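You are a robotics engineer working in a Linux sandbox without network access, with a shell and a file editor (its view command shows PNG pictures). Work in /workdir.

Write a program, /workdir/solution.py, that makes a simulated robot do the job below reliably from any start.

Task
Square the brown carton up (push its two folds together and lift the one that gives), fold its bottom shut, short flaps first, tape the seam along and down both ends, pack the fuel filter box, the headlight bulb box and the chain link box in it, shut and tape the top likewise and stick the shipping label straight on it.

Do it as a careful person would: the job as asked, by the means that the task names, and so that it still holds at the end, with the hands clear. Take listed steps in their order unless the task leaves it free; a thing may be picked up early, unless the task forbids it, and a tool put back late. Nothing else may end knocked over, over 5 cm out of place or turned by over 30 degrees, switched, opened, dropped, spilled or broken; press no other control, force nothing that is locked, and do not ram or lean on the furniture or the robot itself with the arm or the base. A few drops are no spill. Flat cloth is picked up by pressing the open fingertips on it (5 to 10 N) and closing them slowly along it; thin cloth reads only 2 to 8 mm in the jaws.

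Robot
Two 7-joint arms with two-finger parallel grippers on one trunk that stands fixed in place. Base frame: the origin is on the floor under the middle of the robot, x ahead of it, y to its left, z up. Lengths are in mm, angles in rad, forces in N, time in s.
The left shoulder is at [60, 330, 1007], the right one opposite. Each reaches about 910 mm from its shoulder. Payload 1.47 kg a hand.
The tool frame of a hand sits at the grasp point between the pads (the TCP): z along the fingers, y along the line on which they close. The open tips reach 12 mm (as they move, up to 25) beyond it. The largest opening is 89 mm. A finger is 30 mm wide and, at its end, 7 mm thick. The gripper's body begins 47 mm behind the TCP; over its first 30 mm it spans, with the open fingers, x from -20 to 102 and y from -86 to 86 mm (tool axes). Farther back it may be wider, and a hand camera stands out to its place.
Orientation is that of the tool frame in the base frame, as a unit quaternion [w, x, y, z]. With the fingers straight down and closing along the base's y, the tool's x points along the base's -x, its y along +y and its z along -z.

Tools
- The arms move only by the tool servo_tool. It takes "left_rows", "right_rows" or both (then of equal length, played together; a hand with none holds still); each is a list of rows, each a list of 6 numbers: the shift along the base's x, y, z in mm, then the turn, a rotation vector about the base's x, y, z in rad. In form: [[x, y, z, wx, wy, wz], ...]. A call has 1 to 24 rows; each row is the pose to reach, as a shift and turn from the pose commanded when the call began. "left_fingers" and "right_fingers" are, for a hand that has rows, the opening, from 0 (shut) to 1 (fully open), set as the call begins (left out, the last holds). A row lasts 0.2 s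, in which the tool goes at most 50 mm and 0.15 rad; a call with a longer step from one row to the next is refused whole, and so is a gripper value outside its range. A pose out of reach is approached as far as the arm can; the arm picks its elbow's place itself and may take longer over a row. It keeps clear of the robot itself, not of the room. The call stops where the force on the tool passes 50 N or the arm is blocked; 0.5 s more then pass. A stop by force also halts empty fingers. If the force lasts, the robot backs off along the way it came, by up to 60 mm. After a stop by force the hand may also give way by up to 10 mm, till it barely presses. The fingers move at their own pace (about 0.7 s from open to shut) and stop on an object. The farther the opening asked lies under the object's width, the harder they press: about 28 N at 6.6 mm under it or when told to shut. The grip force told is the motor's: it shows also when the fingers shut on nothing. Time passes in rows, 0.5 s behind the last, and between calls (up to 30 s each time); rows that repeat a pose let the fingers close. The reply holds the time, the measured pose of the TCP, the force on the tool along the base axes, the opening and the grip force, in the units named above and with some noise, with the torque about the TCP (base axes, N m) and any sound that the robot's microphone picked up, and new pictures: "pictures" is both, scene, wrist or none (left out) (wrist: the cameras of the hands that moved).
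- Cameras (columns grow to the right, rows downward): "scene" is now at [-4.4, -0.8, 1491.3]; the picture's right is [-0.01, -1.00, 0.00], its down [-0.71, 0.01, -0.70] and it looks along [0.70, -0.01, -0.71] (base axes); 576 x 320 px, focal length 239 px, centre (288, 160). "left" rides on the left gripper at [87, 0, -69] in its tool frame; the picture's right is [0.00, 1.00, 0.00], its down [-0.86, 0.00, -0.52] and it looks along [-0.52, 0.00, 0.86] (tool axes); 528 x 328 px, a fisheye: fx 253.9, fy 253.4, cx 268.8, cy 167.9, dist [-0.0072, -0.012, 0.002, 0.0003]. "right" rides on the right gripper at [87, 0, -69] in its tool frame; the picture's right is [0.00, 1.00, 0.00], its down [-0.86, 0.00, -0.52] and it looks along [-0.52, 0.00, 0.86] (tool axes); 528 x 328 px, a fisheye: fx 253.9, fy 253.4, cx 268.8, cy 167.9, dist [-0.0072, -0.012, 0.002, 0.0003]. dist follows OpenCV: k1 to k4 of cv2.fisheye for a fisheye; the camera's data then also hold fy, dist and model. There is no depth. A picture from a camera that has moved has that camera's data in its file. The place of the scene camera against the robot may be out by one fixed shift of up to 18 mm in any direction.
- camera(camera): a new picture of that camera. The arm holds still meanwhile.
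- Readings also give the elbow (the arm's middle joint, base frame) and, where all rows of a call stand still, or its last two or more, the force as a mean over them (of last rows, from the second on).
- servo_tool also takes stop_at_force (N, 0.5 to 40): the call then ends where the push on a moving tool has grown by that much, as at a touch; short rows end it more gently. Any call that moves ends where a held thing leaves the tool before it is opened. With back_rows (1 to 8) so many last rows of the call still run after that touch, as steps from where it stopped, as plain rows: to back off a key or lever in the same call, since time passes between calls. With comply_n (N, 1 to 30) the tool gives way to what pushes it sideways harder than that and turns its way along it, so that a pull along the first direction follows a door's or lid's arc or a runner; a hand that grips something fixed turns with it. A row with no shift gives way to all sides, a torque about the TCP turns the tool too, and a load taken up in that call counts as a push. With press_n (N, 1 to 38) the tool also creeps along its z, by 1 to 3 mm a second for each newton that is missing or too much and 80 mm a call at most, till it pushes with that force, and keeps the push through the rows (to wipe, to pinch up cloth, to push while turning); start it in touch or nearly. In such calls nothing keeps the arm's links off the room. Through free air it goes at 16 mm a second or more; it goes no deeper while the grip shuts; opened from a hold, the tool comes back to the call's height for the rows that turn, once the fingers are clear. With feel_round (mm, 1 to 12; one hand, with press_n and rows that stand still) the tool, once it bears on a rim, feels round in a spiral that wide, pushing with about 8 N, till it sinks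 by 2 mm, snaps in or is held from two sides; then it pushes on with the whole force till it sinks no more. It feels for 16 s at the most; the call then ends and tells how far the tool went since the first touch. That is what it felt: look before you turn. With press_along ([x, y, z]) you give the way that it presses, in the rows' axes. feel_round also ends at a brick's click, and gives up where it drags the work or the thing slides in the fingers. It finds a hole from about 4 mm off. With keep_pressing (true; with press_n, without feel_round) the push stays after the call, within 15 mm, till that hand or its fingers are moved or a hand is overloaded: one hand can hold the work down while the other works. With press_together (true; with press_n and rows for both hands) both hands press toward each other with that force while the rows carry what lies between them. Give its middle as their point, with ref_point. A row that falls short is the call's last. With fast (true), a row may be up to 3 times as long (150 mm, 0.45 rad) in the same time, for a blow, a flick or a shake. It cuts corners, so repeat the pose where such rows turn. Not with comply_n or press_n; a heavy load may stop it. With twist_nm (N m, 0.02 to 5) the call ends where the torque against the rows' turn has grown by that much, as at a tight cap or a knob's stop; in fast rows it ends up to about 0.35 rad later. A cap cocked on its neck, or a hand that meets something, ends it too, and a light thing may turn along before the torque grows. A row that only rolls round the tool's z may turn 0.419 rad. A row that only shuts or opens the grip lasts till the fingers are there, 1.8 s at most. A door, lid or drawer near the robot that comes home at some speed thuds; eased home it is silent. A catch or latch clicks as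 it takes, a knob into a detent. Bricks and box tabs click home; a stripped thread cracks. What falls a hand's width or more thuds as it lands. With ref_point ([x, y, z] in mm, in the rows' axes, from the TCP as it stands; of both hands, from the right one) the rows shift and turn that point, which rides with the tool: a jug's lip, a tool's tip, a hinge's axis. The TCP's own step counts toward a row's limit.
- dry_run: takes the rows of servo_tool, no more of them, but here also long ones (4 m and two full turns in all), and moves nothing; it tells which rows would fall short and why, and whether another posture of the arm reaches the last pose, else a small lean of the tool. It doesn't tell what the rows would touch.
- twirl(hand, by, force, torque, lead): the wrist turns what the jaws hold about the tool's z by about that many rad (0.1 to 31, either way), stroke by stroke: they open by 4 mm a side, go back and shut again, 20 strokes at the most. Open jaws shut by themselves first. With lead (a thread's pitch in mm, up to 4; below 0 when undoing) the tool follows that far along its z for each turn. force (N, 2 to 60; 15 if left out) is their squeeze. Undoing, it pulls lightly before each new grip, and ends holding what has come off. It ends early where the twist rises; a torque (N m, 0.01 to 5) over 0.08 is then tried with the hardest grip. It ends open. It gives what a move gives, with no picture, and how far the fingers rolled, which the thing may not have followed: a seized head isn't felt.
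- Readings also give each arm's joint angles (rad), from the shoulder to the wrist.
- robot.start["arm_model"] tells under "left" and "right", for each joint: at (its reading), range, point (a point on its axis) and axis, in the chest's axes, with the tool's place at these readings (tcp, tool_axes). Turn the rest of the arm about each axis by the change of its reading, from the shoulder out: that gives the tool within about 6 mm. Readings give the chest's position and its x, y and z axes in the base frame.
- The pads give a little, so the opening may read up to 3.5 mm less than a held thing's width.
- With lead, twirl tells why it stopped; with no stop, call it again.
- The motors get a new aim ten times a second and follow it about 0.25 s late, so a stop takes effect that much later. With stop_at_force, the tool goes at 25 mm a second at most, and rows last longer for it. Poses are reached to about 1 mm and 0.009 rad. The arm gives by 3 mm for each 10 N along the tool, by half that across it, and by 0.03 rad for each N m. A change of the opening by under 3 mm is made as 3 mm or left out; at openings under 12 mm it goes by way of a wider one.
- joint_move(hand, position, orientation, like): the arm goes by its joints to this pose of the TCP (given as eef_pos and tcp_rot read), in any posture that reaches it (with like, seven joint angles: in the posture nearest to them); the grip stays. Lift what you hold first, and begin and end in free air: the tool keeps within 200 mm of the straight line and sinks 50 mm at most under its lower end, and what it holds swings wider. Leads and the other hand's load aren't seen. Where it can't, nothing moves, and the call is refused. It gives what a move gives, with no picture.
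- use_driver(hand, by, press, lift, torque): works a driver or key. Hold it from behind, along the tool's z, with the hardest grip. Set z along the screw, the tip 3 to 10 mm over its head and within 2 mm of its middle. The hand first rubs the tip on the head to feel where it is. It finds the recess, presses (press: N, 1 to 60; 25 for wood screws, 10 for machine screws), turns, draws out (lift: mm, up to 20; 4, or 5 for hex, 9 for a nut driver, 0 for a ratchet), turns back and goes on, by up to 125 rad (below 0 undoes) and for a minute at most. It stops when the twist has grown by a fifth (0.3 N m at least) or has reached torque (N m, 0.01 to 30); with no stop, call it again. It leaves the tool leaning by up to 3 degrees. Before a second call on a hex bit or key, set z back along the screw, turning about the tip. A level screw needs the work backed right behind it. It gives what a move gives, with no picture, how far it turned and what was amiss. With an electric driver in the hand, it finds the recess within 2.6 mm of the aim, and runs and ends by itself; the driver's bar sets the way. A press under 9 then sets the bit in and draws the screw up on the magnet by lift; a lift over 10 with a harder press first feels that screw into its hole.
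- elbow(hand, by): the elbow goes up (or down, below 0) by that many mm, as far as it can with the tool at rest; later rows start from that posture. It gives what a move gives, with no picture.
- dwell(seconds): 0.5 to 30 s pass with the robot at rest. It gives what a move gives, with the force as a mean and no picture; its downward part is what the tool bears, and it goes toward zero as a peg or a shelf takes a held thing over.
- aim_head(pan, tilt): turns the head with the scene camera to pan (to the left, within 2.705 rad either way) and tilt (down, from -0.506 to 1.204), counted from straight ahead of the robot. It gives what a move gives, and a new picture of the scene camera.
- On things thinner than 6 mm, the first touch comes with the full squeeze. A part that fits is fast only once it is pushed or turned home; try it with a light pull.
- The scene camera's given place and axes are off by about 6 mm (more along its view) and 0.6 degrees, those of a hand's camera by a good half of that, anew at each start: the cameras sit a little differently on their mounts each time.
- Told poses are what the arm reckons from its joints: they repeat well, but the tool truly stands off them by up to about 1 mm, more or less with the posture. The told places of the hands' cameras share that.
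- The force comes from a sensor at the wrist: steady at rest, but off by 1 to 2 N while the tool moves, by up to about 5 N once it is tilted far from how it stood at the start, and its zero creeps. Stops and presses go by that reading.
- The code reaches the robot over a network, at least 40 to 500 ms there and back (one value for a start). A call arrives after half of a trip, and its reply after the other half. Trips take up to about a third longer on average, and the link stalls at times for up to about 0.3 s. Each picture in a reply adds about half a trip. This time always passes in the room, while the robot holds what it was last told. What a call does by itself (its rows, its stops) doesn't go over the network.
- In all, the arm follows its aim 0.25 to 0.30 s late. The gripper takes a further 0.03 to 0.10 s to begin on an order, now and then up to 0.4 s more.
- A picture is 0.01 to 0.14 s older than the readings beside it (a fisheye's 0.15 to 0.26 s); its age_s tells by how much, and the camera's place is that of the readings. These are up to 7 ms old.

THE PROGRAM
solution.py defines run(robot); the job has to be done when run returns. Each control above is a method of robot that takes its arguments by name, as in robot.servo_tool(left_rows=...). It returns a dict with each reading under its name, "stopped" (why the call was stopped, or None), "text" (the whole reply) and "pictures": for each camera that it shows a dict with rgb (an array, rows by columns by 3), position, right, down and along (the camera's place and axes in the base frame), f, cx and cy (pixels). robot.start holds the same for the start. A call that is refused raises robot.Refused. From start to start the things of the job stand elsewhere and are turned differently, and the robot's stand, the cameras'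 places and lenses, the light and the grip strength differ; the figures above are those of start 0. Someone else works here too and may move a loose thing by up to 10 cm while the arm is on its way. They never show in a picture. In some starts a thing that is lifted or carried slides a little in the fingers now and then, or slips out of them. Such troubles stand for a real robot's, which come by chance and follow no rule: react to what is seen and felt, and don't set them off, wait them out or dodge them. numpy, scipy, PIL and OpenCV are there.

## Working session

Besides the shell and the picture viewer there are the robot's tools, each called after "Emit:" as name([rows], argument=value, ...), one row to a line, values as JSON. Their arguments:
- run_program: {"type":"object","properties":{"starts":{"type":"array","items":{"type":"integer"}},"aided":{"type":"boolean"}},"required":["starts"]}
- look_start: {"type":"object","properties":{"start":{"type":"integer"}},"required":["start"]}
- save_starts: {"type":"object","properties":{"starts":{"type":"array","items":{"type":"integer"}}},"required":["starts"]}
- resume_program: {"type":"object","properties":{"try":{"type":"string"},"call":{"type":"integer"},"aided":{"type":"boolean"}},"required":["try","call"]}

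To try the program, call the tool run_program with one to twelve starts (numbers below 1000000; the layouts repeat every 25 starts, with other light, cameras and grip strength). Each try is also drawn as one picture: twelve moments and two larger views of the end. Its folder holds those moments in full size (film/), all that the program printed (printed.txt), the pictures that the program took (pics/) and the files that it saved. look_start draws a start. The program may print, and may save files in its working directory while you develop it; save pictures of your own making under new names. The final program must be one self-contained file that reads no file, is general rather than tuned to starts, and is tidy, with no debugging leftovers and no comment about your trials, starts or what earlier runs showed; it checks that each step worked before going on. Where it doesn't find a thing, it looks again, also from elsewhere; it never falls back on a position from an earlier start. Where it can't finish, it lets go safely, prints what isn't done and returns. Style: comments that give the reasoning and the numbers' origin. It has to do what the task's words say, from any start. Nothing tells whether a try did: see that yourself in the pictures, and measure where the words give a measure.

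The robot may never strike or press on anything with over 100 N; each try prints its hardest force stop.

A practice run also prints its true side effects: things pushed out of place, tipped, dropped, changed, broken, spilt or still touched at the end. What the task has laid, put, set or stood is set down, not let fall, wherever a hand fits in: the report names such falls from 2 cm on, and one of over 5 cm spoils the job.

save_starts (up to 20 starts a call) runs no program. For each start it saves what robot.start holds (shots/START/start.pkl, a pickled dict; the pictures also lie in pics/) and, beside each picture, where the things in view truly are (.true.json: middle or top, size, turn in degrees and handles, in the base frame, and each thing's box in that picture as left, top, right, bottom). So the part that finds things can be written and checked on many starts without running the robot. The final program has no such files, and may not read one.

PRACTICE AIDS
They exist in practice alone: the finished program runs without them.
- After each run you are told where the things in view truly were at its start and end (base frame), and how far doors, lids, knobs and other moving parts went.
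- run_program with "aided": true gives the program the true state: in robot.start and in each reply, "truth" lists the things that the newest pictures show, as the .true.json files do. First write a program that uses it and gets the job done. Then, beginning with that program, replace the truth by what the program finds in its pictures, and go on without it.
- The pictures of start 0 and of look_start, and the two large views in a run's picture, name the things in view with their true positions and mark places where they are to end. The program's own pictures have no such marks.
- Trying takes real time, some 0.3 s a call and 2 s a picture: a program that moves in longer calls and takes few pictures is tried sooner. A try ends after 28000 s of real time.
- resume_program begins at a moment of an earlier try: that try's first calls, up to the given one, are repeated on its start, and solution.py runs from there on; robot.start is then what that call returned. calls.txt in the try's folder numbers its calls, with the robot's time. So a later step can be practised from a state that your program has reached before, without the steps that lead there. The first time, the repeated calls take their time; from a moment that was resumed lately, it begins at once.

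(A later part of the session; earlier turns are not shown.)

```bash
cd /workdir; sed -n 331,700p prog/e_job.py; cat prog/z_dev.py
```

```text
                break
        first = last - 96               # the carton lags a little
        self.travel(poses(self.carton, before.top + 15, -20, wide + 10), TABLE + before.top + 50, {LEFT: 0, RIGHT: 0})
        self.descend(poses(self.carton, before.middle, -20, wide))
        self.path(together([poses(self.carton, before.middle, first, wide)]), step=25)
        idle = self.force(LEFT)
        self.path(together([poses(self.carton, before.middle, first, tight)]), step=5)
        self.path(together([poses(self.carton, high, first, tight)]
                           + [poses(self.bench, high, lean, tight) for lean in range(first, last + 1, 16)]
                           + [poses(self.bench, after.middle + 12, last, tight)]), step=18, turn=.1)
        if norm(self.force(LEFT) - idle) > 4:       # it has come along
            self.carton, self.stance = self.bench, after
        self.path(together([poses(self.bench, after.middle, last, tight)]), step=3)
        self.path(together([poses(self.bench, after.middle, last, wide)]), step=6)
        for hand in HANDS:
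            self.rest(hand)
        self.measure(after)

    def descend(self, poses):
        """Lowers both hands beside the carton, gently, in case it has been moved."""
        if self.path(together([poses]), touch=6):
            raise Setback('a hand met something on its way down beside the carton')

    def stand_up(self):
        self.bench, needed = self.find_bench()
        self.clear_away(needed)
        self.quarter_turn(TUBE, BOTTOM_OPEN)

    # ------------------------------------------------------------ folding

    def shut(self, before, after):
        if not self.hold:
            self.measure(before)
            self.fold(self.carton.raised(before.middle))
            self.stance, self.hold = after, 'seam'
        self.measure(after)

    def fold(self, middle):
        """Folds the carton's upper four flaps; the left hand then holds them.

        A flap takes 4 N and the carton weighs 1 N, so every push is balanced by the other hand or comes from above.
        Flaps spring half way back, so each is held until the next one covers it.
        """
        yaw = middle.yaw

        def left_short(angle):      # the fingertips' end face rolls over the flap from its upper edge to its lower one
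            upper = angle < 32
            point = on_flap(middle, -Y, angle, np.interp(angle, [32, 90], [68, 56]) - (0 if upper else 30), -12)
            return put(point, ori(yaw - 90, 58), (15 if upper else -15, 0, TIP))

        def right_short(angle):     # one finger folds this flap, and the other comes down on the left one
            return pressing(on_flap(middle, Y, angle, HALF_L - OPEN / 2, -12), yaw, 10, OPEN, 1)
        start = {LEFT: left_short(-12), RIGHT: right_short(-12)}
        self.travel({hand: moved(pose, 45 * UP) for hand, pose in start.items()}, self.over(), {LEFT: 0, RIGHT: OPEN})
        self.descend(start)
        idle = self.force(RIGHT)[2]
        self.path({LEFT: [left_short(a) for a in (0, 15, 30, 45, 60, 75, 90, 90, 90, 90)],
                   RIGHT: [right_short(a) for a in (0, 15, 30, 42, 48, 52, 56, 70, 82, 95)]}, step=6)
        if self.force(RIGHT)[2] - idle < 1.5:
            raise Setback('the short flaps are not under the fingers')

        # The far flap is pressed on its edge and drawn in by friction; from 45 degrees on it keeps the short ones down.
        self.shift(LEFT, middle.at(0, 40, 110) - middle.p)
        self.move(LEFT, far_flap_pose(middle, 0, 30), far_flap_pose(middle, 0, 8))
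        depths = {0: 12, 10: 12, 22: 10, 30: 8, 38: 6, 45: 5, 60: 4, 75: 4, 90: 8}
        self.move(LEFT, *(far_flap_pose(middle, a, -depth) for a, depth in depths.items() if a <= 45), step=4)
        self.shift(RIGHT, 110 * UP, step=15)
        self.move(LEFT, *(far_flap_pose(middle, a, -depth) for a, depth in depths.items() if a > 45), step=6)
        far = pressing(middle.at(42, -5, LID), yaw + 95, 50)        # with the knuckles out of the near flap's arc
        self.travel({RIGHT: moved(far, 15 * UP)}, self.over() - 30, {RIGHT: 0})
        if abs(self.bear(RIGHT, far, 15)) > 7:
            raise Setback('the far flap is not down')

        # One left finger folds the near flap, and the other comes down on the far one.
        def near(angle):
            return pressing(on_flap(middle, X, angle, HALF_W - 24, 70), yaw - 90, 45, 48, 1)
        self.travel({LEFT: near(-12)}, self.over() - 20, {LEFT: 48})
        idle = self.force(LEFT)[2]
        self.move(LEFT, *(near(a) for a in range(0, 91, 15)), step=6)
        if not -3 < self.bear(LEFT, near(90), 15, idle) < 8:
            raise Setback('the flaps are not shut')
        self.shift(RIGHT, middle.at(0, -60, 60) - middle.p)

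    # ------------------------------------------------------------ taping

    def pick_gun(self, tilt):
        self.rest(RIGHT)
        self.close_in(RIGHT, GUN, lambda: gun_grasp(self.places[GUN], tilt), 130)
        pose = gun_grasp(self.places[GUN], tilt)
        self.move(RIGHT, moved(pose, 60 * UP), gap=60)
        self.reach_down(RIGHT, GUN, pose)
        self.confirm(RIGHT, GUN, self.places[GUN], 7)
        self.gun_home = self.gun_home or self.places[GUN]
        self.take(RIGHT, GUN, [23])

    def tidy_gun(self):
        """Sees that the gun is back in its place. If it has slipped out it is fetched, from straight above."""
        for _ in range(3):
            if not self.gun_home:
                return
            gun, home = self.locate(GUN), self.gun_home
            if norm(gun.p - home.p) < 20 and abs(wrap(gun.yaw - home.yaw)) < 8:
                self.gun_home = None
            else:
                self.pick_gun(0)
                self.holding[RIGHT] = gun_grasp(home, 0)
                self.put_back(RIGHT)
        raise Setback('the tape gun is not in its place')

    def hold_aside(self, middle):
        """Puts the left hand beside the seam, where it keeps the carton from tipping under the roller."""
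        *way, hold = way_aside(middle)
        if self.hold:
            self.shift(LEFT, middle.at(0, 10, 35) - middle.p, step=15)
            self.shift(LEFT, -60 * X)
        self.hold = None
        self.move(LEFT, *way, gap=0)
        self.unwind(LEFT, way[-1], ELBOW_BACK)
        self.move(LEFT, moved(hold, 12 * UP))
        self.bear(LEFT, hold, 15)
        self.hold = 'aside'

    def release_lid(self):
        hold, self.hold = self.hold, None
        if hold == 'aside':
            self.move(LEFT, *way_aside(self.carton.raised(self.stance.middle))[::-1])

    def tape(self, after):
        self.tidy_gun()
        if not self.hold:       # a second strip, over one that fell short
            self.measure(after)
            self.hold_aside(self.carton.raised(after.middle))
        middle = self.carton.raised(after.middle)
        self.pick_gun(GUN_TILT)
        self.keep_bearing(LEFT)         # a touch of either hand makes both give way
        # Half a turn of the wrist points the gun down. Midway the elbow is set so that the wrist has the range for it.
        lifted, midway = self.aim[RIGHT], (self.carton.at(0, -310, 265), ori(0, GUN_TILT, -90))
        self.move(RIGHT, midway, step=30, turn=.1)
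        self.unwind(RIGHT, midway, ELBOW_OUT)
        try:
            self.run_tape(middle)
        finally:
            with contextlib.suppress(Setback):      # a gun lost on the way back is fetched later
                if self.holding[RIGHT]:
                    self.lift_gun_off(middle)
                    self.move(RIGHT, (middle.at(0, -280, 290), midway[1]), step=30, turn=.1)
                    self.unwind(RIGHT, self.aim[RIGHT])
                    self.move(RIGHT, midway, lifted, step=30, turn=.1)
        self.let_go()
        self.release_lid()
        self.stance = after
        self.check_tape()

    def run_tape(self, middle):
        """Rolls the tape on by feel, and cuts it."""
        # What the gun's own weight does to the force and to the arm, at both ends of its range of pitch.
        yaw, idle, sag = middle.yaw, {}, {}
        for pitch, pose in ((40, (self.aim[RIGHT][0], gun_pose(middle.p, yaw, 40)[1])),
                            (95, gun_pose(middle.at(0, -150, -10), yaw, 95))):
            self.move(RIGHT, pose, step=30, turn=.1)
            self.wait()
            idle[pitch], sag[pitch] = self.force(RIGHT), self.pose(RIGHT)[0] - pose[0]
        error = -8 * Y              # of the carton's and the roller's places, as felt so far; at first on the safe side

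        def roll_to(point, normal, pitch):
            """Tape takes hold from 4 N on. On the walls the lever is long, and much more would pry the jaws open."""
            newtons = 5.3 + 2.2 * normal[2]
            part = (pitch - 40) / 55
            give = part * GIVE[95] + (1 - part) * GIVE[40]
            for _ in range(10):
                roller = middle.at(*point + error - newtons * give @ normal) - part * sag[95] - (1 - part) * sag[40]
                self.move(RIGHT, gun_pose(roller, yaw, pitch), step=4, turn=.06)
                force = (self.force(RIGHT) - part * idle[95] - (1 - part) * idle[40]) @ Rz(yaw) * (Y + UP)
                felt = unit(force + normal)
                excess = force @ felt - newtons
                error[:] += np.clip(.7 * excess * (felt @ give @ felt), -3, 3) * felt
                if force @ felt > 4.4 and excess < 4:
                    return
            raise Setback('the roller lost the carton')

        self.heard = ''
        for point, normal, pitch in tape_stroke():
            roll_to(point, normal, pitch)
            if point[1] == -30 and self.hold == 'seam':     # from here on the tape holds the flaps
                if 'rip' not in self.heard:
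                    raise Setback('no tape is heard coming off the roll')
                self.hold_aside(middle)
                roll_to(point, normal, pitch)
        for pitch in (46, 52, 56):  # raising the handle brings the blade to the tape
            self.move(RIGHT, gun_pose(middle.at(*point + error - 5 * normal) - sag[40], yaw, pitch), turn=.05)
            if 'snap' in self.heard:
                return

    def lift_gun_off(self, middle):
        """Takes the roller from anywhere on its stroke to above the carton's right end."""
        y, z, pitch = roller_place(middle, self.aim[RIGHT])
        y, z = np.clip(1.17 * y, -150, 140), z + 30
        self.move(RIGHT, *(gun_pose(middle.at(0, y, height), middle.yaw, max(pitch, 55)) for height in (z, 100)), step=12)
        self.move(RIGHT, gun_pose(middle.at(0, -100, 110), middle.yaw, 60), step=30, turn=.1)

    def check_tape(self):
        """Looks at the seam from above and from both ends, as glare hides the tape in any one view."""
        pics = [self.measure(self.stance)]
        middle, tails = self.carton.raised(self.stance.middle), []
        for hand in (RIGHT, LEFT):
            pics.append(self.look(hand, middle.at(0, SIDE[hand] * 290), 250, self.over()))
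            tails += [taped(pics[-1], middle, SIDE[hand] * (HALF_L + BOARD), z) for z in (36, 18)]
        seam = [any(taped(pic, middle, y, LID) for pic in pics) for y in range(-90, 91, 30)]
        if not all(seam + tails):
            raise Setback('the tape does not run along the seam and down both ends')

    # ------------------------------------------------------------ packing

    def contents(self):
        """For each slot, the boxes that are seen in it."""
        pic = self.measure(TOP_OPEN)
        return {slot: [name for name, box in BOXES.items() if colour_area(
            pic, box.colour, self.carton.shifted(y=slot.y).raised(50), (HALF_W - 5, 45)) > 250] for slot in SLOTS}

    def pack(self, name):
        """Puts a box on the floor of the carton if there is room, or else on what is there."""
        box, contents = BOXES[name], self.contents()
        if not any(name in names for names in contents.values()):      # as it may, after slipping from the fingers
            floors = {slot: FLOOR + sum(BOXES[other].height for other in contents[slot]) for slot in SLOTS}
            slot = min(SLOTS, key=lambda slot: (floors[slot] > FLOOR, floors[slot] + box.height > CEILING))
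            ways = [(turn, slot.tilt, slot.grip, 0) for turn in (0, 180)]
            if not self.box_grip(name, ways, 7):
                self.park(name, footprint(self.carton, HALF_W, HALF_L))
            self.pick_box(name, ways)
            above = [slot_pose(self.carton, box, slot, floor) for floor in (205, 190, 145, 100)]
            self.travel({LEFT: above[0]}, self.over(), step=30)
            if self.move(LEFT, *above[1:], touch=6):
                raise Setback(f'the {name} met the carton')
            self.set_down(LEFT, slot_pose(self.carton, box, slot, floors[slot]), min(self.gap(LEFT) + 6, WIDEST_GAP), floors[slot] + 1)
            self.shift(LEFT, 30 * UP, step=8)
            self.move(LEFT, *above[::-1], gap=30, step=20)
            if not any(name in names for names in self.contents().values()):
                raise Setback(f'the {name} is not seen in the carton')
        del self.places[name]

    # ------------------------------------------------------------ labelling

    def pick_label(self):
        self.rest(RIGHT)
        skew = pinch_skew(self.locate(LABEL), self.carton)
        self.travel({LEFT: (LEVEL[0], REST[LEFT][1])}, self.over())
        self.unwind(LEFT, self.aim[LEFT])
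        self.move(LEFT, (LEVEL[0], LEVEL[1] @ Rz(90)), LEVEL)
        self.close_in(LEFT, LABEL, lambda: label_approach(self.places[LABEL], skew)[0], 96)
        label = self.places[LABEL]
        before, *over_end = label_approach(label, skew)
        self.move(LEFT, moved(before, 80 * UP), gap=30)
        self.reach_down(LEFT, LABEL, before)
        self.move(LEFT, *over_end, step=8)
        self.grip(LEFT, 0)
        self.move(LEFT, label_grasp(label, LABEL_HEIGHT + 40, 75, skew), step=4)
        self.shift(LEFT, 100 * UP, step=20)
        if spot_near(self.picture(LEFT), LABEL, label, 14, 6, .1):
            raise Setback('the label is still on its stand')
        self.label_skew = skew
        self.move(LEFT, LEVEL, STEEP, step=25, turn=.1)

    def stick_label(self):
        """Lays the label lengthwise on the far flap, 8 mm in from the carton's edge.

        Its free end droops and lands first. The held end sticks to the lower finger, so the right hand pins the label
        to the carton while the left one slides off.
        """
        self.measure(TOP_TAPED)
        target, top = Place(self.carton.at(32), self.carton.yaw - 90), TOP_TAPED.top
        if self.label_skew is None:
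            self.pick_label()

        def held(above, back=0):
            return label_grasp(target.shifted(-back), top + above, 70, skew)

        def pat(along, above):
            return pressing(target.at(along, 0, top + above), self.carton.yaw + 90, 35, 30)
        skew = self.label_skew
        self.move(LEFT, STEEP, held(110), held(70), step=20, turn=.1)
        self.travel({RIGHT: pat(110, 40)}, self.over(), {RIGHT: 30})
        if colour_area(self.picture(RIGHT), 'white', target.shifted(25).raised(top + 45), (15, 30)) < 700:
            self.label_skew = None
            raise Setback('the label is not in the fingers')
        self.move(LEFT, held(14), step=6)
        self.move(RIGHT, pat(30, 25))
        self.move(RIGHT, pat(30, -7), step=8)
        self.move(LEFT, held(18), gap=13)
        self.label_skew = None
        self.move(LEFT, held(18, 36), step=6)
        self.move(LEFT, held(80, 70), STEEP)
        # The fingers grip too well to rub it down, so they pat it, each time long enough for the lagging arm to get there.
        self.move(RIGHT, pat(30, 8), *(pat(x, z) for x in range(48, -50, -19) for z in (8, -6, -6, -6, 8, 8)), step=20)
        self.move(RIGHT, pat(0, 60), pat(80, 100))
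        score, place = match(self.picture(RIGHT), label_model(top), target, 35, 15)
        if score < MODELS[LABEL][1] or abs(wrap(place.yaw - target.yaw)) > 5:
            raise Setback('the label is not seen lying straight on the carton')

    # ------------------------------------------------------------ the whole

    def let_go(self):
        """Frees the hands without dropping or dragging anything; only a hand that holds the flaps down stays."""
        for hand in (RIGHT,) if self.hold else (RIGHT, LEFT):
            for action in (self.put_back, self.rest):
                with contextlib.suppress(Setback, self.robot.Refused):
                    action(hand)

    def steps(self):
        return [('find the things', self.survey),
                ('square the carton up', self.square),
                ('stand it bottom up', self.stand_up),
                ('fold the bottom shut', self.shut, BOTTOM_OPEN, BOTTOM_SHUT),
                ('tape the bottom', self.tape, BOTTOM_TAPED),
                ('lay the tape gun aside', self.tidy_gun),
                ('lay the carton on its side', self.quarter_turn, BOTTOM_TAPED, ON_SIDE),
                ('stand it on its bottom', self.quarter_turn, ON_SIDE, TOP_OPEN),
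                *((f'pack the {name}', self.pack, name) for name in BOXES),
                ('fold the top shut', self.shut, TOP_OPEN, TOP_SHUT),
                ('tape the top', self.tape, TOP_TAPED),
                ('stick the label on', self.stick_label),
                ('leave the tape gun in its place', self.tidy_gun)]


def run(robot):
    job = Job(robot)
    steps = job.steps()
    for number, (name, step, *arguments) in enumerate(steps):
        for _ in range(TRIES):
            try:
                step(*arguments)
                break
            except (Setback, robot.Refused) as why:
                print(f'Could not {name}: {why}')
                job.let_go()
        else:
            with contextlib.suppress(Setback):
                job.release_lid()
            job.let_go()
            print('Not done: ' + '; '.join(step[0] for step in steps[number:]))
            return
    print('The carton is packed, taped and labelled.')


# ================================================================ DEV HARNESS
import pickle, base64, sys, traceback, time, zlib
np.set_printoptions(precision=1, suppress=True, linewidth=250)
_log = open('log.txt', 'w')
def log(*a): print(*a, file=_log, flush=True)
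def _f(v, n=0): return ','.join('%.*f' % (n, x) for x in v)
class Spy:
    def __init__(s, robot, n): s.r = robot; s.start = robot.start; s.Refused = robot.Refused; s.n = n; s.last = dict(robot.start); s.job = None; s.recs = []
    def __getattr__(s, name):
        def f(**kw):
            fr = sys._getframe(1); chain = []
            while fr:
                if fr.f_code.co_name not in ('call', 'path', 'move', 'shift', '<lambda>', 'run', '<module>') and fr.f_code.co_filename == __file__: chain.append('%s:%d' % (fr.f_code.co_name, fr.f_lineno))
                fr = fr.f_back
            chain += ['dev:0'] * 2
            try: rep = getattr(s.r, name)(**kw)
            finally: s.n += 1
            s.last.update(rep); d = s.last
            T = {t['name'].replace('brown carton ', ''): t for t in rep.get('truth') or []}
            o = ' '.join('%s%.0f' % (''.join(w[0] for w in n.split()), t['now']) for n, t in sorted(T.items()) if abs(t.get('now', 0)) > 1.5 and n not in ('back wall', 'right wall'))
            c = T.get('brown carton')
            if c: o += ' C %s y%.0f t%.0f' % (_f(c['centre']), c['yaw'], c['tilt'])
            if chain[0].startswith(('pack', 'set_down', 'park', 'take', 'carry')) or chain[1].startswith(('pack', 'set_down', 'park')): o += ''.join(' %s %s y%.0f t%.0f' % (n[:2], _f(T[n]['centre']), T[n]['yaw'], T[n]['tilt']) for n in BOXES if n in T and norm(V(*T[n]['centre'])[:2] - d['left_eef_pos'][:2]) < 70)
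            hands = [h for h in HANDS if h + '_rows' in kw or kw.get('hand') == h or kw.get('camera') == h]
            txt = ''
            for h in HANDS:
                F = V(*d[h + '_force'])
                if h in hands: txt += ' %s[%s|F %s|g%.0f]' % (h[0].upper(), _f(d[h + '_eef_pos']), _f(F, 1), d[h + '_finger_gap'])
                elif norm(F) > 4: txt += ' %s[F %s]' % (h[0], _f(F))
                q = V(*d[h + '_joint angles'])
                if h in hands and (abs(q[[0, 2, 4, 6]]).max() > 2.95 or q[5] < -1.55 or q[3] > 2.75): txt += ' !q ' + _f(q, 1)
                if h + '_rows' in kw and not rep['stopped']:
                    e = norm(V(*d[h + '_eef_pos']) - s.job.aim[h][0] - kw[h + '_rows'][-1][:3])
                    if e > 6 + norm(F): txt += ' !short %.0f q %s' % (e, _f(q, 1))
            st = rep.get('stopped')
            if o == getattr(s, 'o', None): o = ''
            else: s.o = o
            dull = chain[0].split(':')[0] in ('wait', 'picture', 'travel', 'unwind') and '!' not in txt and not st and not rep.get('heard') and all(norm(d[h + '_force']) < 6 for h in hands)
            who = [c for c in chain if c.split(':')[0] not in ('wait', 'picture', 'travel', 'look', 'grip', 'rest')][0]
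            log('.' if dull else '', s.n, who, chain[0][:4] if chain[0] != who else '', txt, o, 'heard ' + str(rep['heard']) if rep.get('heard') else '', ('touch' if 'as was asked' in st else '!STOP ' + st[:150]) if st else '')
            s.recs.append((s.n, chain, {k: v for k, v in d.items() if k not in ('pictures', 'truth', 'arm_model')}, T))
            if name == 'camera': pickle.dump((rep['pictures'][kw['camera']], T, s.recs[-1][2], dict(s.job.mount)), open('p%03d.pkl' % s.n, 'wb'))
            s.T = T
            return rep
        return f
_match = match
def match(pic, model, guess, reach, spread):
    score, place = _match(pic, model, guess, reach, spread)
    name = next((n for n, m in MODELS.items() if any(x is model for x in m[0])), None) or next((s.name for s in (TUBE, TOP_OPEN, TOP_SHUT, TOP_TAPED, ON_SIDE) if s.model is model), '?') + ' z%.0f' % (guess.p[2] - TABLE)
    log('.' if reach > 300 else '', '# match', name, '%.2f' % score, _f(place.p[:2], 1), '%.1f' % place.yaw, 'moved', _f((place.p - guess.p)[:2], 1))
    return score, place
_taped = taped
def taped(pic, middle, y, z):
    f = lambda xs: np.median(tones(pic, V([middle.at(x, y, z) for x in xs])) @ V(0, 1, -1))
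    print('%.2f' % (f(range(-14, 15, 2)) - f([s * x for s in (-1, 1) for x in range(40, 66, 3)])), file=_log, end=' tape\n' if z == 18 else ' ')
    return _taped(pic, middle, y, z)
_area = colour_area
def colour_area(pic, colour, *a):
    v = _area(pic, colour, *a); print(colour, v, file=_log, end=' area\n' if colour in ('green', 'white') else ' '); return v
def snap(job, hand, p, R):
    job.travel({hand: (p, R)}, job.over()); job.picture(hand)
def run(robot):
    state = pickle.loads(zlib.decompress(base64.b64decode(DEV['state']))) if DEV.get('state') else None
    spy = Spy(robot, state['n'] if state else 0); job = spy.job = Job(spy)
    def unpack(v):
        if isinstance(v, dict): return {k: unpack(x) for k, x in v.items()}
        if isinstance(v, str) and v.startswith('Stance '): return next(s for s in globals().values() if isinstance(s, Stance) and s.name == v[7:])
        return Place(v[1], v[2]) if isinstance(v, tuple) and len(v) == 3 and isinstance(v[0], str) and v[0] == 'Place' else v
    def pack(v):
        if isinstance(v, dict): return {k: pack(x) for k, x in v.items()}
        if isinstance(v, Stance): return 'Stance ' + v.name
        return ('Place', v.p, v.yaw) if isinstance(v, Place) else v
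    if state: job.__dict__.update(unpack(state['job']))
    try:
        for i, (name, step, *args) in enumerate(job.steps()):
            if i < DEV['first']: continue
            pickle.dump({'n': spy.n, 'job': pack({k: v for k, v in job.__dict__.items() if k not in ('robot', 'readings', 'first_pics')})}, open('state%d.pkl' % i, 'wb'))
            if i > DEV['last']: log('== END before', i, 'call', spy.n); break
            log('== STEP', i, name, 'call', spy.n, '%.0fs' % spy.last['clock'])
            for attempt in range(DEV['tries']):
                try: step(*args); break
                except (Setback, robot.Refused) as why:
                    log('!! SETBACK', name, why); print('SETBACK', name, str(why)[:100])
                    spy.camera(camera='scene')
                    if DEV['tries'] > 1: job.let_go()
            else: return
        if DEV.get('after'): exec(DEV['after'], globals(), {'job': job, 'spy': spy})
    except Exception:
        log(traceback.format_exc()); print('EXC', traceback.format_exc()[-300:])
    finally:
        if DEV['last'] < 13: spy.camera(camera='scene'); robot.aim_head(pan=2.6, tilt=0)
        pickle.dump(spy.recs, open('recs.pkl', 'wb'))
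```

```bash
cd /workdir; cat prog/b_vision.py; cat tools/t7.py tools/all.sh tools/build.py
```

```text
# ================================================================ seeing
#
# There is no depth, but every top face has a known height. So a hand camera's picture is laid on the level plane
# at that height, and a thing's outline and colours are matched to it in millimetres.

def project(pic, points):
    """Pixel places of points of the room in a fisheye picture."""
    d = np.float32(points - pic['position'])
    x, y, z = (d @ np.float32(pic[axis]) for axis in ('right', 'down', 'along'))
    r = np.hypot(x, y) + 1e-6
    t = np.arctan2(r, z)
    s = t * np.polyval(np.float32([*pic['dist'][::-1], 1]), t * t) / r
    return np.float32(np.stack([pic['cx'] - .5 + pic['f'] * s * x, pic['cy'] - .5 + pic['fy'] * s * y], -1))


def log_tones(rgb):
    """Log green, and the logs of red and of blue over green, which shade leaves alone."""
    r, g, b = np.log(np.float32(rgb) + 12).transpose(2, 0, 1)       # 12 quiets the grain in the dark
    return np.dstack([g, r - g, b - g])


def colour_cast(pic, usual):
    """By how much a camera tints a view whose prevailing (red, blue) tones are known."""
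    seen = np.median(log_tones(pic['rgb'][:220, 60:-60]), (0, 1))   # above the fingers, within the fisheye's circle
    return np.float32([0, *np.clip(seen[1:] - usual, -.1, .1)])


def tones(pic, points):
    """The picture at a grid of points, without its camera's cast."""
    if 'tones' not in pic:
        pic['tones'] = log_tones(pic['rgb']) - pic['cast']
    return cv2.remap(pic['tones'], project(pic, points), None, cv2.INTER_LINEAR, borderMode=cv2.BORDER_REPLICATE)


def overhead(pic, centre, yaw, half, px):
    """The picture laid on the level plane through centre, px mm to a pixel, with its first axis along yaw."""
    xs, ys = (np.arange(-round(h / px), round(h / px) + 1) * px for h in half)
    points = centre + xs[:, None, None] * Rz(yaw)[:, 0] + ys[None, :, None] * Rz(yaw)[:, 1]
    return tones(pic, points), points


def ramp(value, none, full):
    return np.clip((value - none) / (full - none), 0, 1)


# How much a pixel looks like each stuff. Besides wood and card, the usual (red, blue) tones are yellow (.25, -.80),
# blue (-.16, .15), green (-.16, -.35), red (.75, -.17) and white (.06, -.10); the ramps lie between these.
WOOD, CARD = (.29, -.50), (.30, -.43)
COLOURS = {
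    'yellow': lambda g, r, b: ramp(b, -.60, -.70) * ramp(r, .40, .33) * ramp(r, 0, .1) * ramp(g, 3.8, 4.1),
    'blue': lambda g, r, b: ramp(b - r, .12, .22) * ramp(b, -.05, .03) * ramp(g, 3.6, 3.9),
    'green': lambda g, r, b: ramp(r, 0, -.08) * ramp(b, -.12, -.22) * ramp(g, 3.6, 3.9),
    'red': lambda g, r, b: ramp(r + b, .15, .28) * ramp(r, .35, .45),
    'white': lambda g, r, b: ramp(g, 4.95, 5.15) * ramp(b - r, -.35, -.25),
    'dark': lambda g, r, b: ramp(g, 4.7, 4.4) * ramp(abs(r) + abs(b), .3, .2),
    'card': lambda g, r, b: ramp(abs(b - CARD[1]), .12, .06) * ramp(abs(r - CARD[0]), .14, .08) * ramp(g, 3.9, 4.2),
    'wood': lambda g, r, b: ramp(abs(b - WOOD[1]), .20, .15) * ramp(abs(r - WOOD[0]), .16, .12) * ramp(g, 4.3, 4.5),
}

# A model is a list of marks: level lines or patches, given in the thing's axes at a height z over the table,
# where a picture should show an 'edge', a dark 'line' or one of the colours.
Mark = namedtuple('Mark', 'kind z x0 x1 y0 y1 weight', defaults=[1])


def outline(z, x0, x1, y0, y1):
    """A rectangle's two ends, then its two sides."""
    return [Mark('edge', z, x, x, y0, y1) for x in (x0, x1)] + [Mark('edge', z, x0, x1, y, y) for y in (y0, y1)]


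def panel(colour, z, x0, x1, y0, y1):
    return outline(z, x0, x1, y0, y1) + [Mark(colour, z, x0, x1, y0, y1, 2)]


def box_models(box):
    """A box as it should lie, then on its side after a fall, each with its dark band (27 % of a face) to either side.

    The band's ends tell the top face from the plain end faces.
    """
    x, models = box.length / 2, []
    for (y, z), side in itertools.product(((box.width / 2, box.height), (box.height / 2, box.width)), (-1, 1)):
        band, rest = (sorted((.46 * side * y, s * side * y)) for s in (1, -1))
        models.append(outline(z, -x, x, -y, y)[2:] + outline(z, -x, x, *band)[:2]
                      + [Mark('dark', z, end - 3, end + 3, *band, .5) for end in (3 - x, x - 3)]
                      + [Mark(box.colour, z, -x, x, *rest, 2)])
    return models


def label_model(height):
    return panel('white', height, -57, 57, -38, 38)


# The two slots between the flaps lie 30 mm left of the middle when the bottom flaps face the robot.
FLAT_MODEL = [Mark('card', 11, -115, 115, -170, 170, 2)] + [mark for s in (-1, 1) for mark in (
    Mark('edge', 11, s * 123, s * 123, -177, 27), Mark('edge', 11, s * 119.5, s * 119.5, 33, 177, .7),
    Mark('edge', 11, -118, 118, s * 176 - 1, s * 176 - 1), Mark('line', 11, s * 84 - 34, s * 84 + 34, 30, 30, 1.5))]

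# The gun lies on its side: the red handle along x, and the red hub of the roll, 38 mm in radius.
GUN_MODEL = [Mark('red', 40, -58, 66, -9, 9, 2), Mark('red', 55, 104, 156, 2, 54, 2),
             Mark('edge', 40, -58, -58, -8, 8, .5), *outline(40, -55, 66, -11, 11)[2:],
             *(Mark('edge', 55, 130 + r, 130 + r, 21, 33, .5) for r in (-38, 38)),
             *(Mark('edge', 55, 124, 136, 27 + r, 27 + r, .5) for r in (-38, 38))]

# For each loose thing: its models, and the least score that counts as seen (about 80 % of a clear view's).
MODELS = {FLAT: ([FLAT_MODEL], .55), GUN: ([GUN_MODEL], .72), LABEL: ([label_model(LABEL_HEIGHT)], .7),
          **{name: (box_models(box), .6) for name, box in BOXES.items()}}

# The squared carton's top face, with heights from that face: the cut edges of four upright flaps; the part of two
# shut flaps and their seam that the left hand leaves free; and a shut end with the 48 mm tape along it.
RIM_MODEL = outline(-1, -76.75, 76.75, -100, 100)[:2] + outline(-5, -70, 70, -106.75, 106.75)[2:]
LID_MODEL = [*outline(0, -FLAP, FLAP, -100, 20)[:2], Mark('line', 0, 0, 0, -100, 20),
             Mark('edge', -5, -70, 70, -106, -106), Mark('card', 0, -70, 70, -100, 20)]
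TAPED_MODEL = outline(-1, -FLAP, FLAP, -HALF_L, HALF_L) + outline(0, -24, 24, -107, 107)[2:]

# How the carton stands as the job goes on: the heights of its middle and top, its model and least score,
# and from how far above and aside it is looked at.
Stance = namedtuple('Stance', 'name middle top model least distance aside', defaults=[0])
TUBE = Stance('squared up', LYING, 2 * LYING, panel('card', 0, -RIM, RIM, -HALF_L, HALF_L), .65, 300)
BOTTOM_OPEN = Stance('standing bottom up', RIM, 2 * RIM, RIM_MODEL, .64, 230)
BOTTOM_SHUT = Stance('with its bottom shut', RIM, RIM + LID, LID_MODEL, .58, 260, -90)
BOTTOM_TAPED = Stance('with its bottom taped', RIM, RIM + LID, TAPED_MODEL, .52, 260)
ON_SIDE = Stance('on its side', LYING, 2 * LYING, panel('card', 0, -RIM, LID, -HALF_L, HALF_L), .68, 260)
TOP_OPEN = Stance('standing open', LID, LID + RIM, RIM_MODEL, .64, 230)
TOP_SHUT = Stance('with its top shut', LID, 2 * LID, LID_MODEL, .58, 260, -90)
TOP_TAPED = Stance('with its top taped', LID, 2 * LID, TAPED_MODEL, .52, 260)


def response(image, kind, axis, px):
    """From 0 to 1, how well each pixel shows a colour, or an edge or dark line met along the axis."""
    if kind in COLOURS:
        return COLOURS[kind](*image.transpose(2, 0, 1))
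    size = [round(3 / px) | 1] * 2
    size[axis] = round(14 / px) | 1             # smoothing over 14 mm along a line takes out grain and print
    smooth = cv2.blur(image if kind == 'edge' else image[..., 0], tuple(size))
    step = max(1, round((2 if kind == 'edge' else 5) / px))
    before, after = np.roll(smooth, step, axis), np.roll(smooth, -step, axis)
    if kind == 'edge':
        contrast = np.sqrt((after - before) ** 2 @ np.float32([1, 4, 4]))
    else:
        contrast = np.maximum(np.minimum(before, after) - smooth, 0)
    return contrast / (contrast + .12)          # saturates, so that one strong edge can't outvote the rest


def sweep(pic, model, centre, reach, yaws, px):
    """The best (score, place) of a model on a grid within reach of centre; a score is the marks' mean response."""
    half = [max(abs(v) for mark in model for v in mark[i:i + 2]) + reach + 8 + 3 * px for i in (2, 4)]
    n, total = round(reach / px), sum(mark.weight for mark in model)
    best = -1, None
    for yaw in yaws:
        planes, sums, score = {}, {}, 0
        for kind, z, x0, x1, y0, y1, weight in model:
            if z not in planes:
                planes[z] = overhead(pic, centre + z * UP, yaw, half, px)[0]
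            axis = int(x0 != x1)
            if (kind, z, axis) not in sums:
                sums[kind, z, axis] = cv2.integral(response(planes[z], kind, axis, px))
            ci, cj = (size // 2 - n for size in planes[z].shape[:2])
            i0, i1 = ci + round(x0 / px), ci + round(x1 / px) + 1
            j0, j1 = cj + round(y0 / px), cj + round(y1 / px) + 1
            a, b, c, d = (sums[kind, z, axis][i:i + 2 * n + 1, j:j + 2 * n + 1] for i in (i0, i1) for j in (j0, j1))
            score = score + (a - b - c + d) * (weight / total / (i1 - i0) / (j1 - j0))
        i, j = np.unravel_index(np.argmax(score), score.shape)
        if score[i, j] > best[0]:
            best = score[i, j], Place(centre, yaw).shifted((i - n) * px, (j - n) * px)
    return best


def match(pic, model, guess, reach, spread):
    """The best (score, place) within reach (mm) and spread (degrees) of a guess, from coarse to fine."""
    size = max(abs(v) for mark in model for v in mark[2:6])
    for px in (3, 1.5, .75) if size > 80 else (2, 1, .5):
        step = math.degrees(px / size) * (2 if px >= 2 else 1)      # moves the model's rim by a pixel or two
        count = math.ceil(spread / step)
        score, guess = sweep(pic, model, guess.p, reach, guess.yaw + step * np.arange(-count, count + 1), px)
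        reach, spread = 2 * px, step
    return score, Place(guess.p, wrap(guess.yaw))


def spot_near(pic, name, guess, reach=14, spread=6, allowance=0):
    """The place of a thing near a guess, or None. The allowance lowers the score asked of a partly hidden thing."""
    models, least = MODELS[name]
    for group in filter(None, (models[:2], models[2:])):    # a box counts as fallen only if it doesn't fit upright
        score, place = max((match(pic, model, guess, reach, spread) for model in group), key=lambda fit: fit[0])
        if score > least - allowance:
            return place
    return None


def spot(pic, name, near, reach):
    """The place of a thing within reach of a point, however it is turned, or None."""
    if name in (FLAT, GUN):
        return spot_near(pic, name, Place(near, 0), reach, 180)
    patch = MODELS[name][0][0][-1]      # the rest have a colour of their own: begin where that is densest
    image, points = overhead(pic, near + patch.z * UP, 0, (reach, reach), 3)
    density = cv2.GaussianBlur(response(image, patch.kind, 0, 3), (0, 0), (patch.y1 - patch.y0) / 5)
    return spot_near(pic, name, Place(points.reshape(-1, 3)[np.argmax(density)] - patch.z * UP, 0), 36, 90)


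def colour_area(pic, colour, place, half):
    """How many square mm of a level rectangle show a colour."""
    return 4 * np.sum(response(overhead(pic, *place, half, 2)[0], colour, 0, 2) > .5)


def table_edges(pic, centre):
    """The x of the table's near edge and the y of its left one, or of as much as is seen of it."""
    image, points = overhead(pic, centre, 0, (330, 420), 3)
    wood = response(image, 'wood', 0, 3)
    i, j = (size // 2 for size in wood.shape)
    rows = wood[:i, j - 50:j + 50].mean(1)
    near = np.argmax(np.cumsum(.3 - rows))      # where the rows change from mostly floor to mostly table
    columns = wood[near + 10:near + 90, j:].mean(0)
    return points[near + 1, 0, 0], points[0, j + np.argmax(np.cumsum(columns - .5)), 1]


def taped(pic, middle, y, z):
    """Whether there is tape on the carton's middle line at (y, z); it is redder than the card by 0.2 or more."""
    def redness(xs):
        return np.median(tones(pic, V([middle.at(x, y, z) for x in xs])) @ V(0, 1, -1))
    return redness(range(-14, 15, 2)) - redness([s * x for s in (-1, 1) for x in range(40, 66, 3)]) > .12


def mount_error(pics):
    """How far a hand camera sits off its told place (tool axes), from where it sees the open fingertips."""
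    camera = dict(pics[0], position=CAMERA, **CAMERA_AXES)
    # The dark fingers stay put while the table passes behind them, so each pixel's brightest value outlines them.
    image = np.float32(np.minimum(np.max([pic['rgb'][..., 0] for pic in pics], 0), 150))
    corner = np.zeros((41, 81), np.float32)     # dark within the outer side and the tip; 4 pixels to a mm
    corner[15:20, :38], corner[21:26, :38] = -1 / 190, 1 / 190
    corner[:18, 35:40] -= 1 / 90
    corner[:18, 41:46] += 1 / 90
    ys, zs = np.arange(35, 70, .25), np.arange(-12, 32, .25)
    A, b = np.zeros((3, 3)), np.zeros(3)        # least squares: the shift that brings both rays onto the true corners
    for side in (-1, 1):
        points = EDGE * X + side * ys[:, None, None] * Y + zs[None, :, None] * UP
        face = cv2.remap(image, project(camera, points), None, cv2.INTER_LINEAR)
        fit = cv2.matchTemplate(face, corner, cv2.TM_CCORR)
        i, j = np.unravel_index(np.argmax(fit), fit.shape)
        ray = unit(points[i + 20, j + 40] - CAMERA)
        across = np.eye(3) - np.outer(ray, ray)
        A += across
        b += across @ (V(EDGE, side * (OPEN / 2 + FINGER), 11) - CAMERA)
    error = np.linalg.solve(A, b)
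    return error if norm(error) < 15 else np.zeros(3)      # more than that is no mount error but a bad fit

"""whole job on the kinematic stand-in"""
import emu, re, sys
from emu import *
from t4 import tplaces
np.set_printoptions(precision=1,suppress=True,linewidth=200)
src=open('/workdir/tmp/prog.py').read()
src=re.sub(r"raise Setback\((?!'there is no room|f'the fingers have no)","IGN(",src).replace('error[:] +=','error[:] += 0 *').replace('if 2.5 < push < 8','if 1')
G={'IGN':lambda *a:None,'__name__':'x'}; exec(src,G)
G.update(spot_near=lambda *a:None,colour_area=lambda *a:9999,match=lambda p,m,g,*a:(1,g))
E=pickle.load(open('/workdir/tmp/edges.pkl','rb'))
ARMS=[20]
class EJ(G['Job']):
    def picture(s,h): return None
    def park(s,name,k): print('P:'+name[:4],end=' '); super().park(name,k)
    def locate(s,name):
        hand,d=(RIGHT,370) if name in (FLAT,GUN) else (LEFT,320)
        s.look(hand,s.places[name].p,d,s.over()); return s.places[name]
    def measure(s,*st):
        if st[0] is not s.stance and len(st)==1 and s.bench: s.carton=s.bench
        s.stance=st[0]
        if not s.hold: s.rest(LEFT)
        s.look(RIGHT,s.carton.at(0,s.stance.aside,s.stance.top),s.stance.distance,s.over())
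    def reach_down(s,hand,name,pose): s.move(hand,pose)
    def confirm(s,*a): pass
    def keep_bearing(s,h): pass
    def contents(s):
        s.measure(G['TOP_OPEN']); a,b,c=BOXES
        return {G['SLOTS'][0]:[n for n in (a,c) if n not in s.places],G['SLOTS'][1]:[n for n in (b,) if n not in s.places]}
    def close_in(s,hand,name,grasp,hover): s.travel({hand:moved(grasp(),hover*UP)},s.over())
    def bear(s,hand,pose,*a): s.move(hand,pose); return 0
    def check_tape(s,*a): pass
    def check_label(s,*a): pass
    def check_hold(s,*a): pass
    def check_packed(s,*a): pass
    def lay_out(s):
        for i in range(20):
            flat=s.places[FLAT]; (t,needed),end,angle=s.plan_flat(flat)
            if s.clear_away(needed): continue
            if norm(t.p-flat.p)>5: s.places[FLAT]=t
            elif angle: s.places[FLAT]=G['swung'](flat,end,angle)
            else: s.rest(LEFT); s.locate(FLAT); return flat
    def shift(s,hand,by,**k): return super().shift(hand,by*(20/36 if k.get('touch') else 1),**k)
    def call(s,c,**k):
        n=len(s.robot.trace); r=super().call(c,**k); fr=sys._getframe(1)
        while fr.f_code.co_name in ('path','move','shift','travel','look','grip','bear'): fr=fr.f_back
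        who='%s:%d'%(fr.f_code.co_name,fr.f_lineno); blocks=s.others('')
        for q,err in s.robot.trace[n:]:
            pts={}; hp={}
            if err>5 and not who.startswith('rest'): s.note(who,'ERR',-err,' '.join('%s%s'%(h[0],q[h]) for h in HANDS if h+'_rows' in k))
            for h in HANDS:
                p,R,P,A=K[h].fk(q[h]); z=R[:,2]
                pts[h]=np.vstack([np.linspace(P[3],P[5],8),P[5]+A[5]*15,P[5]-A[5]*15,np.linspace(p-247*z,p-175*z,3)])
                hp[h]=np.vstack([pts[h],p+R@CAMERA,np.linspace(p-175*z,p-70*z,4)])
                if h+'_rows' not in k: continue
                m=np.minimum(q[h]-K[h].rng[:,0],K[h].rng[:,1]-q[h])
                if m.min()<.3 and not who.startswith('rest'): s.note(who,h[0]+'J%d'%(m.argmin()+1),m.min())
                c=min(clearance(pts[h],blocks),pts[h][:,2].min()-800)-45
                if who.startswith(('pick_label','level_left','close_in','pick_gun','tape','lift_gun','check_tape','locate','measure','put_back')):
                    c2=clearance(hand_points((p,R),30),s.others(LABEL if 'label' in who else GUN))
                    if c2<15: s.note(who,h[0]+'hand',c2-15)
                if c<12 and not who.startswith(('set_down','pack','rest')): s.note(who,h[0]+'link',c)
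            D=norm(hp[LEFT][:,None]-hp[RIGHT][None],axis=2); c=D.min()-90
            if c<ARMS[0]: s.note(who,'arms',c,'%d,%d'%np.unravel_index(D.argmin(),D.shape))
        return r
    def note(s,who,what,v,extra=''):
        if v<s.notes.get((who,what),(99,))[0]: s.notes[who,what]=v,extra
def sim(n,last=99,skip=()):
    q={h:K[h].ik(*REST[h],ELBOW_UP,pull=0)[0] for h in HANDS}
    j=EJ(Emu(q)); j.places={k:G['Place'](*v) for k,v in tplaces(n).items()}; j.near_edge,j.left_edge=E[n]; out=[]
    for i,(name,step,*args) in enumerate(j.steps()):
        if not i or i>last or i in skip: continue
        j.notes={}
        try: step(*args)
        except G['Setback'] as e: out.append('%d !!%s'%(i,e)); break
        out+=['%d:%s %s %.2g %s'%(i,*k,*v) for k,v in j.notes.items()]
    return out,j
def plan(n):
    o,j=sim(n,5,(3,4)); print(n,j.bench.p[:2],'; '.join(o)) if j.bench else print(n,o)
if __name__=='__main__':
    for n in map(int,sys.argv[1:]) if sys.argv[1:] else range(25): print(n,'; '.join(sim(n)[0]))
#!/bin/bash
cd /workdir; python3 tools/build.py; cd tools; for i in 0 1; do python3 t7.py $(seq $i 2 24) > ../tmp/o$i.txt & done; wait; cat ../tmp/o[01].txt | python3 -c "
import sys,re
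o=[]
for l in sys.stdin:
    m=re.match(r'((?:P:\w+ )*)(\d+) (.*)',l); p,n,r=m.groups()
    keep=[x[:34].strip() for x in r.strip().split('; ') if '!!' in x or 'ERR' in x or re.search(r'link -|hand -|arms -(9|1\d|2\d)|J\d 0.0',x)]
    if keep: o.append((int(n),p,keep[:4]))
for x in sorted(o): print(*x)
"
"""build.py final | build.py FIRST LAST [RUN] [tries=N] [after=CODE]"""
import sys, glob, pickle, base64, zlib
src='\n'.join(open(f).read() for f in sorted(glob.glob('/workdir/prog/[a-y]_*.py')))
open('/workdir/tmp/prog.py','w').write(src)
a=[x for x in sys.argv[1:] if '=' not in x]; kw=dict(x.split('=',1) for x in sys.argv[1:] if '=' in x)
if not a: sys.exit()
if a[0]!='final':
    dev={'first':int(a[0]),'last':int(a[1]),'tries':int(kw.get('tries',1)),'after':kw.get('after')}
    if len(a)>2:
        d=glob.glob('/workdir/runs/%s*'%a[2])[0]; raw=open(d+'/state%s.pkl'%a[0],'rb').read()
        dev['state']=base64.b64encode(zlib.compress(raw)).decode(); print('resume try',d.split('/')[-1],'call',pickle.loads(raw)['n'])
    src+=open('/workdir/prog/z_dev.py').read().replace('__file__','run.__code__.co_filename')+'\nDEV = %r\n'%dev
open('/workdir/solution.py','w').write(src); compile(src,'s','exec')
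```

```bash
cd /workdir; cat prog_v3/d_poses.py; sed -n '/def rows/,$p' prog_v3/c_arms.py
```

```text
# ---------------------------------------------------------------- how the hands meet the work

SLIDE = 100                     # the carton is slid right as it opens, so that its overbend needs no more room
STOP = FOLD + 7                 # where the left fingers wait for the left fold
LEAST_LEAN = 20                 # of the hands at the end of a quarter turn; their cameras then stay above the label
HIGH_GRIP = 15                  # how far above its middle they hold a carton that comes to stand low
GUN_GRIP = V(35, 0, 33)         # the TCP on the handle, close to the gun's weight
GUN_TILT = 45                   # of the hand on the handle; so the wrist has the range for the whole stroke
ROLLER = V(236, -33, 29.5) - GUN_GRIP
# How far the roller gives way (mm per N, carton axes) at the gun's highest and lowest pitch.
GIVE = {95: V([0, 0, 0], [0, 1.4, 0], [0, 0, .35]), 40: V([0, 0, 0], [0, 1.3, -.47], [0, -.47, .55])}

# In the carton the gripper (147 mm wide round the largest box) fits only on the middle line, so the boxes go end to
# end and on top of each other. The tilt, and the grip off the box's middle, keep camera and plug off the flaps.
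Slot = namedtuple('Slot', 'y tilt grip')
SLOTS = Slot(48, 0, 13), Slot(-53, 25, -18)
FLOOR, CEILING = 2 * BOARD, LID + SHORT_HINGE       # the inside of the shut carton, over the table
WIDEST_GAP = 52.5               # that the knuckles have room for between the long walls


def carton_block(place, stance):
    return Block(place, RIM if stance is TUBE else LYING, HALF_L + BOARD, stance.top)


def drag_pose(flat):
    return put(flat.at(z=3 * BOARD), ori(0, 10), (-15, 0, tip_reach(OPEN)))


def swung(flat, end, angle):
    """Pushed sideways near one end (+1 or -1), a sheet turns about a point 80 mm beyond its middle."""
    return Place(flat.at(y=-80 * end), flat.yaw + angle).shifted(y=80 * end)


def swing_pose(flat, end, sense, back=0):
    """Shut fingers against the flap tips near one end, on the side from which they turn the carton in this sense."""
    return put(flat.at(end * sense * (RIM + 14 + back), 155 * end, 2.5), ori(0), (0, 0, TIP))


def squaring_poses(flat, angle, squeeze):
    """Both hands at the folds, with the short walls raised by the angle.

    The folds only give if they are pushed at the height of their creases, so each hand bears with one edge of a
    tilted fingertip. The right jaws are a little open, so that they straddle their fold as it rises.
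    """
    stop = STOP - np.interp(angle, [25, 85], [0, SLIDE])
    tilt, height = np.interp(angle, [25, 85], [14, 42]), np.interp(angle, [25, 85], [BOARD, 15])
    radius = 2 * HALF_W - squeeze
    fold = flat.at(0, stop - 2 * HALF_L - radius * cosd(angle), max(BOARD + radius * sind(angle), 9.5))
    return {LEFT: put(flat.at(0, stop, height), ori(flat.yaw - 90, tilt, -90), (0, 7, TIP)),
            RIGHT: put(fold, ori(flat.yaw + 90, np.interp(angle, [60, 100], [15, 6]), 90), (0, 12.5, tip_reach(25)))}


def clamp_poses(point, yaw, lean, half):
    """Shut fingertips against both short walls, half mm to either side of a point.

    The left ones bear with one corner, as a pivot; the right ones with a 30 mm edge, which turns the carton as they lean.
    """
    axis = Rz(yaw) @ Y
    tilt = 45 - .6 * min(yaw, 0)        # keeps the right wrist from coming too near its shoulder
    return {LEFT: put(point + half * axis, ori(yaw - 90, 42, -70), (15, 7, TIP)),
            RIGHT: put(point - half * axis, Rz(yaw) @ Ry(lean) @ ori(90, tilt, 90), (0, -7, TIP))}


def on_flap(middle, inward, angle, radius, aside=0):
    """A point on the outside of the flap that folds toward inward (carton axes), radius mm from its crease."""
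    crease = LONG_HINGE * UP - HALF_W * inward if inward[0] else SHORT_HINGE * UP - HALF_L * inward
    along, outward = cosd(angle) * UP + sind(angle) * inward, sind(angle) * UP - cosd(angle) * inward
    return middle.at(*crease + radius * along + BOARD * outward + aside * (Y if inward[0] else X))


def far_flap_pose(middle, angle, above):
    """The 30 mm edge of the shut left fingers across the far flap's tip."""
    return put(on_flap(middle, -X, angle, FLAP, 65) + above * UP, ori(middle.yaw - 90, 38, -90), (0, -7, TIP))


def pressing(point, azimuth, tilt, gap=0, finger=0):
    """The lower edge of tilted fingertips on a point: the middle of the jaws, or the inner face of one (+1, -1)."""
    return put(point, ori(azimuth, tilt), (-15, finger * gap / 2, tip_reach(gap)))


def box_grasp(box, place, tilt, grip, cant=0):
    """The fingertips 18 mm down the sides of a box, with the camera toward its yaw.

    The hand tilts along the box, grips it so far off its middle, and may cant sideways, away from a neighbour.
    """
    R = Rz(place.yaw + 90) @ Ry(cant) @ ori(-90, tilt)
    return put(place.at(grip, 0, box.height - 18), R, (0, 0, tip_reach(box.width)))


def slot_pose(carton, box, slot, floor):
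    """The left hand with a box in or above a slot, its bottom so high. High up it leans back, to stay within reach."""
    place = Place(carton.at(0, slot.y, floor), carton.yaw - 90)
    lean = np.interp(floor, [60, 145], [0, 20 if slot.y > 0 else 0])
    return box_grasp(box, place.shifted(lean), slot.tilt + lean, slot.grip)


def gun_grasp(gun, tilt):
    return gun.at(*GUN_GRIP), ori(gun.yaw, tilt)


def gun_pose(roller, yaw, pitch):
    """The right hand with the gun's roller at a point and its handle pitch degrees above the way it travels."""
    nose = -(cosd(pitch) * Y + sind(pitch) * UP)
    axes = Rz(yaw) @ np.column_stack([nose, np.cross(-X, nose), -X])
    return roller - axes @ ROLLER, axes @ ori(0, GUN_TILT)


def roller_place(middle, pose):
    """The converse of gun_pose: the roller's y and z in the carton's axes, and the pitch."""
    axes = Rz(-middle.yaw) @ pose[1] @ ori(0, GUN_TILT).T
    _, y, z = Rz(-middle.yaw) @ (pose[0] - middle.p) + axes @ ROLLER
    return y, z, heading(-axes[1:, 0])


def tape_stroke():
    """(roller's middle, surface normal, pitch) in carton axes: up the right end, along the seam and down the left end.

    The roller is 12.5 mm in radius and the creases are notched, so it rounds a corner on an arc of 18 mm.
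    The gun's plate clears the first wall from a pitch of 85 on, and the last one up to 45.
    """
    def point(y, z, slope, pitch):
        normal = sind(slope) * Y + cosd(slope) * UP
        return V(0, y, z) + 18 * normal, normal, pitch
    return ([point(-102, z, -90, 95) for z in (-10, 0, 12, 24, 36)]
            + [point(-102, 46, slope, 85 - slope / 9) for slope in range(-90, 1, 15)]
            + [point(y, 46, 0, np.interp(y, [-30, 10, 85], [85, 78, 40])) for y in range(-90, 91, 15)]
            + [point(102, 46, slope, 40) for slope in range(0, 91, 15)]
            + [point(102, z, 90, 40) for z in (40, 32, 22, 11, 0, -10)])


def way_aside(middle):
    """Poses that take the left hand off the seam and down on the near flap.

    It lies down in the plane of its arm, so that the wrist bends downward, under the right forearm. Then it swings
    and rolls out of the way of the right hand's camera.
    """
    point = middle.at(-58, 0, LID)
    azimuth = heading(point - SHOULDER[LEFT])
    hold = put(point, ori(azimuth + 20, 72, 50), (-15, 7, TIP))
    return [*(pressing(point + V(-45, 55, 25), azimuth, tilt) for tilt in (35, 70)),
            moved(hold, V(-20, 15, 25)), hold]


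# The left hand lies down here, close in and in the plane of its arm, so that its wrist always bends the same way.
LEVEL = V(525, 125, 1010), ori(-24, 85, -90)
STEEP = V(525, 125, 1070), ori(-24, 35, -90)


def label_grasp(label, height, tilt, skew):
    """Jaws one above the other, 18 mm over the label's near end and skew degrees off its length."""
    return put(label.at(-39, 0, height), ori(label.yaw + skew, tilt, -90), (0, 0, TIP))


def label_approach(label, skew):
    """The slanting jaws slide over the label and rise before they shut, or they would lever it against its stand."""
    return [label_grasp(label.shifted(x), LABEL_HEIGHT + z, 62, skew) for x, z in ((-35, -6), (0, -4), (0, 7))]


def pinch_skew(label, carton):
    """The least skew at which the hand clears the carton on its way to the label, and its wrist isn't over it."""
    for skew in range(0, -31, -3):
        points = np.vstack([hand_points(pose, 30) for pose in label_approach(label, skew)])
        if label.yaw + skew < 24 and clearance(points, [carton_block(carton, TOP_TAPED)]) > 22:
            break
    return skew
```

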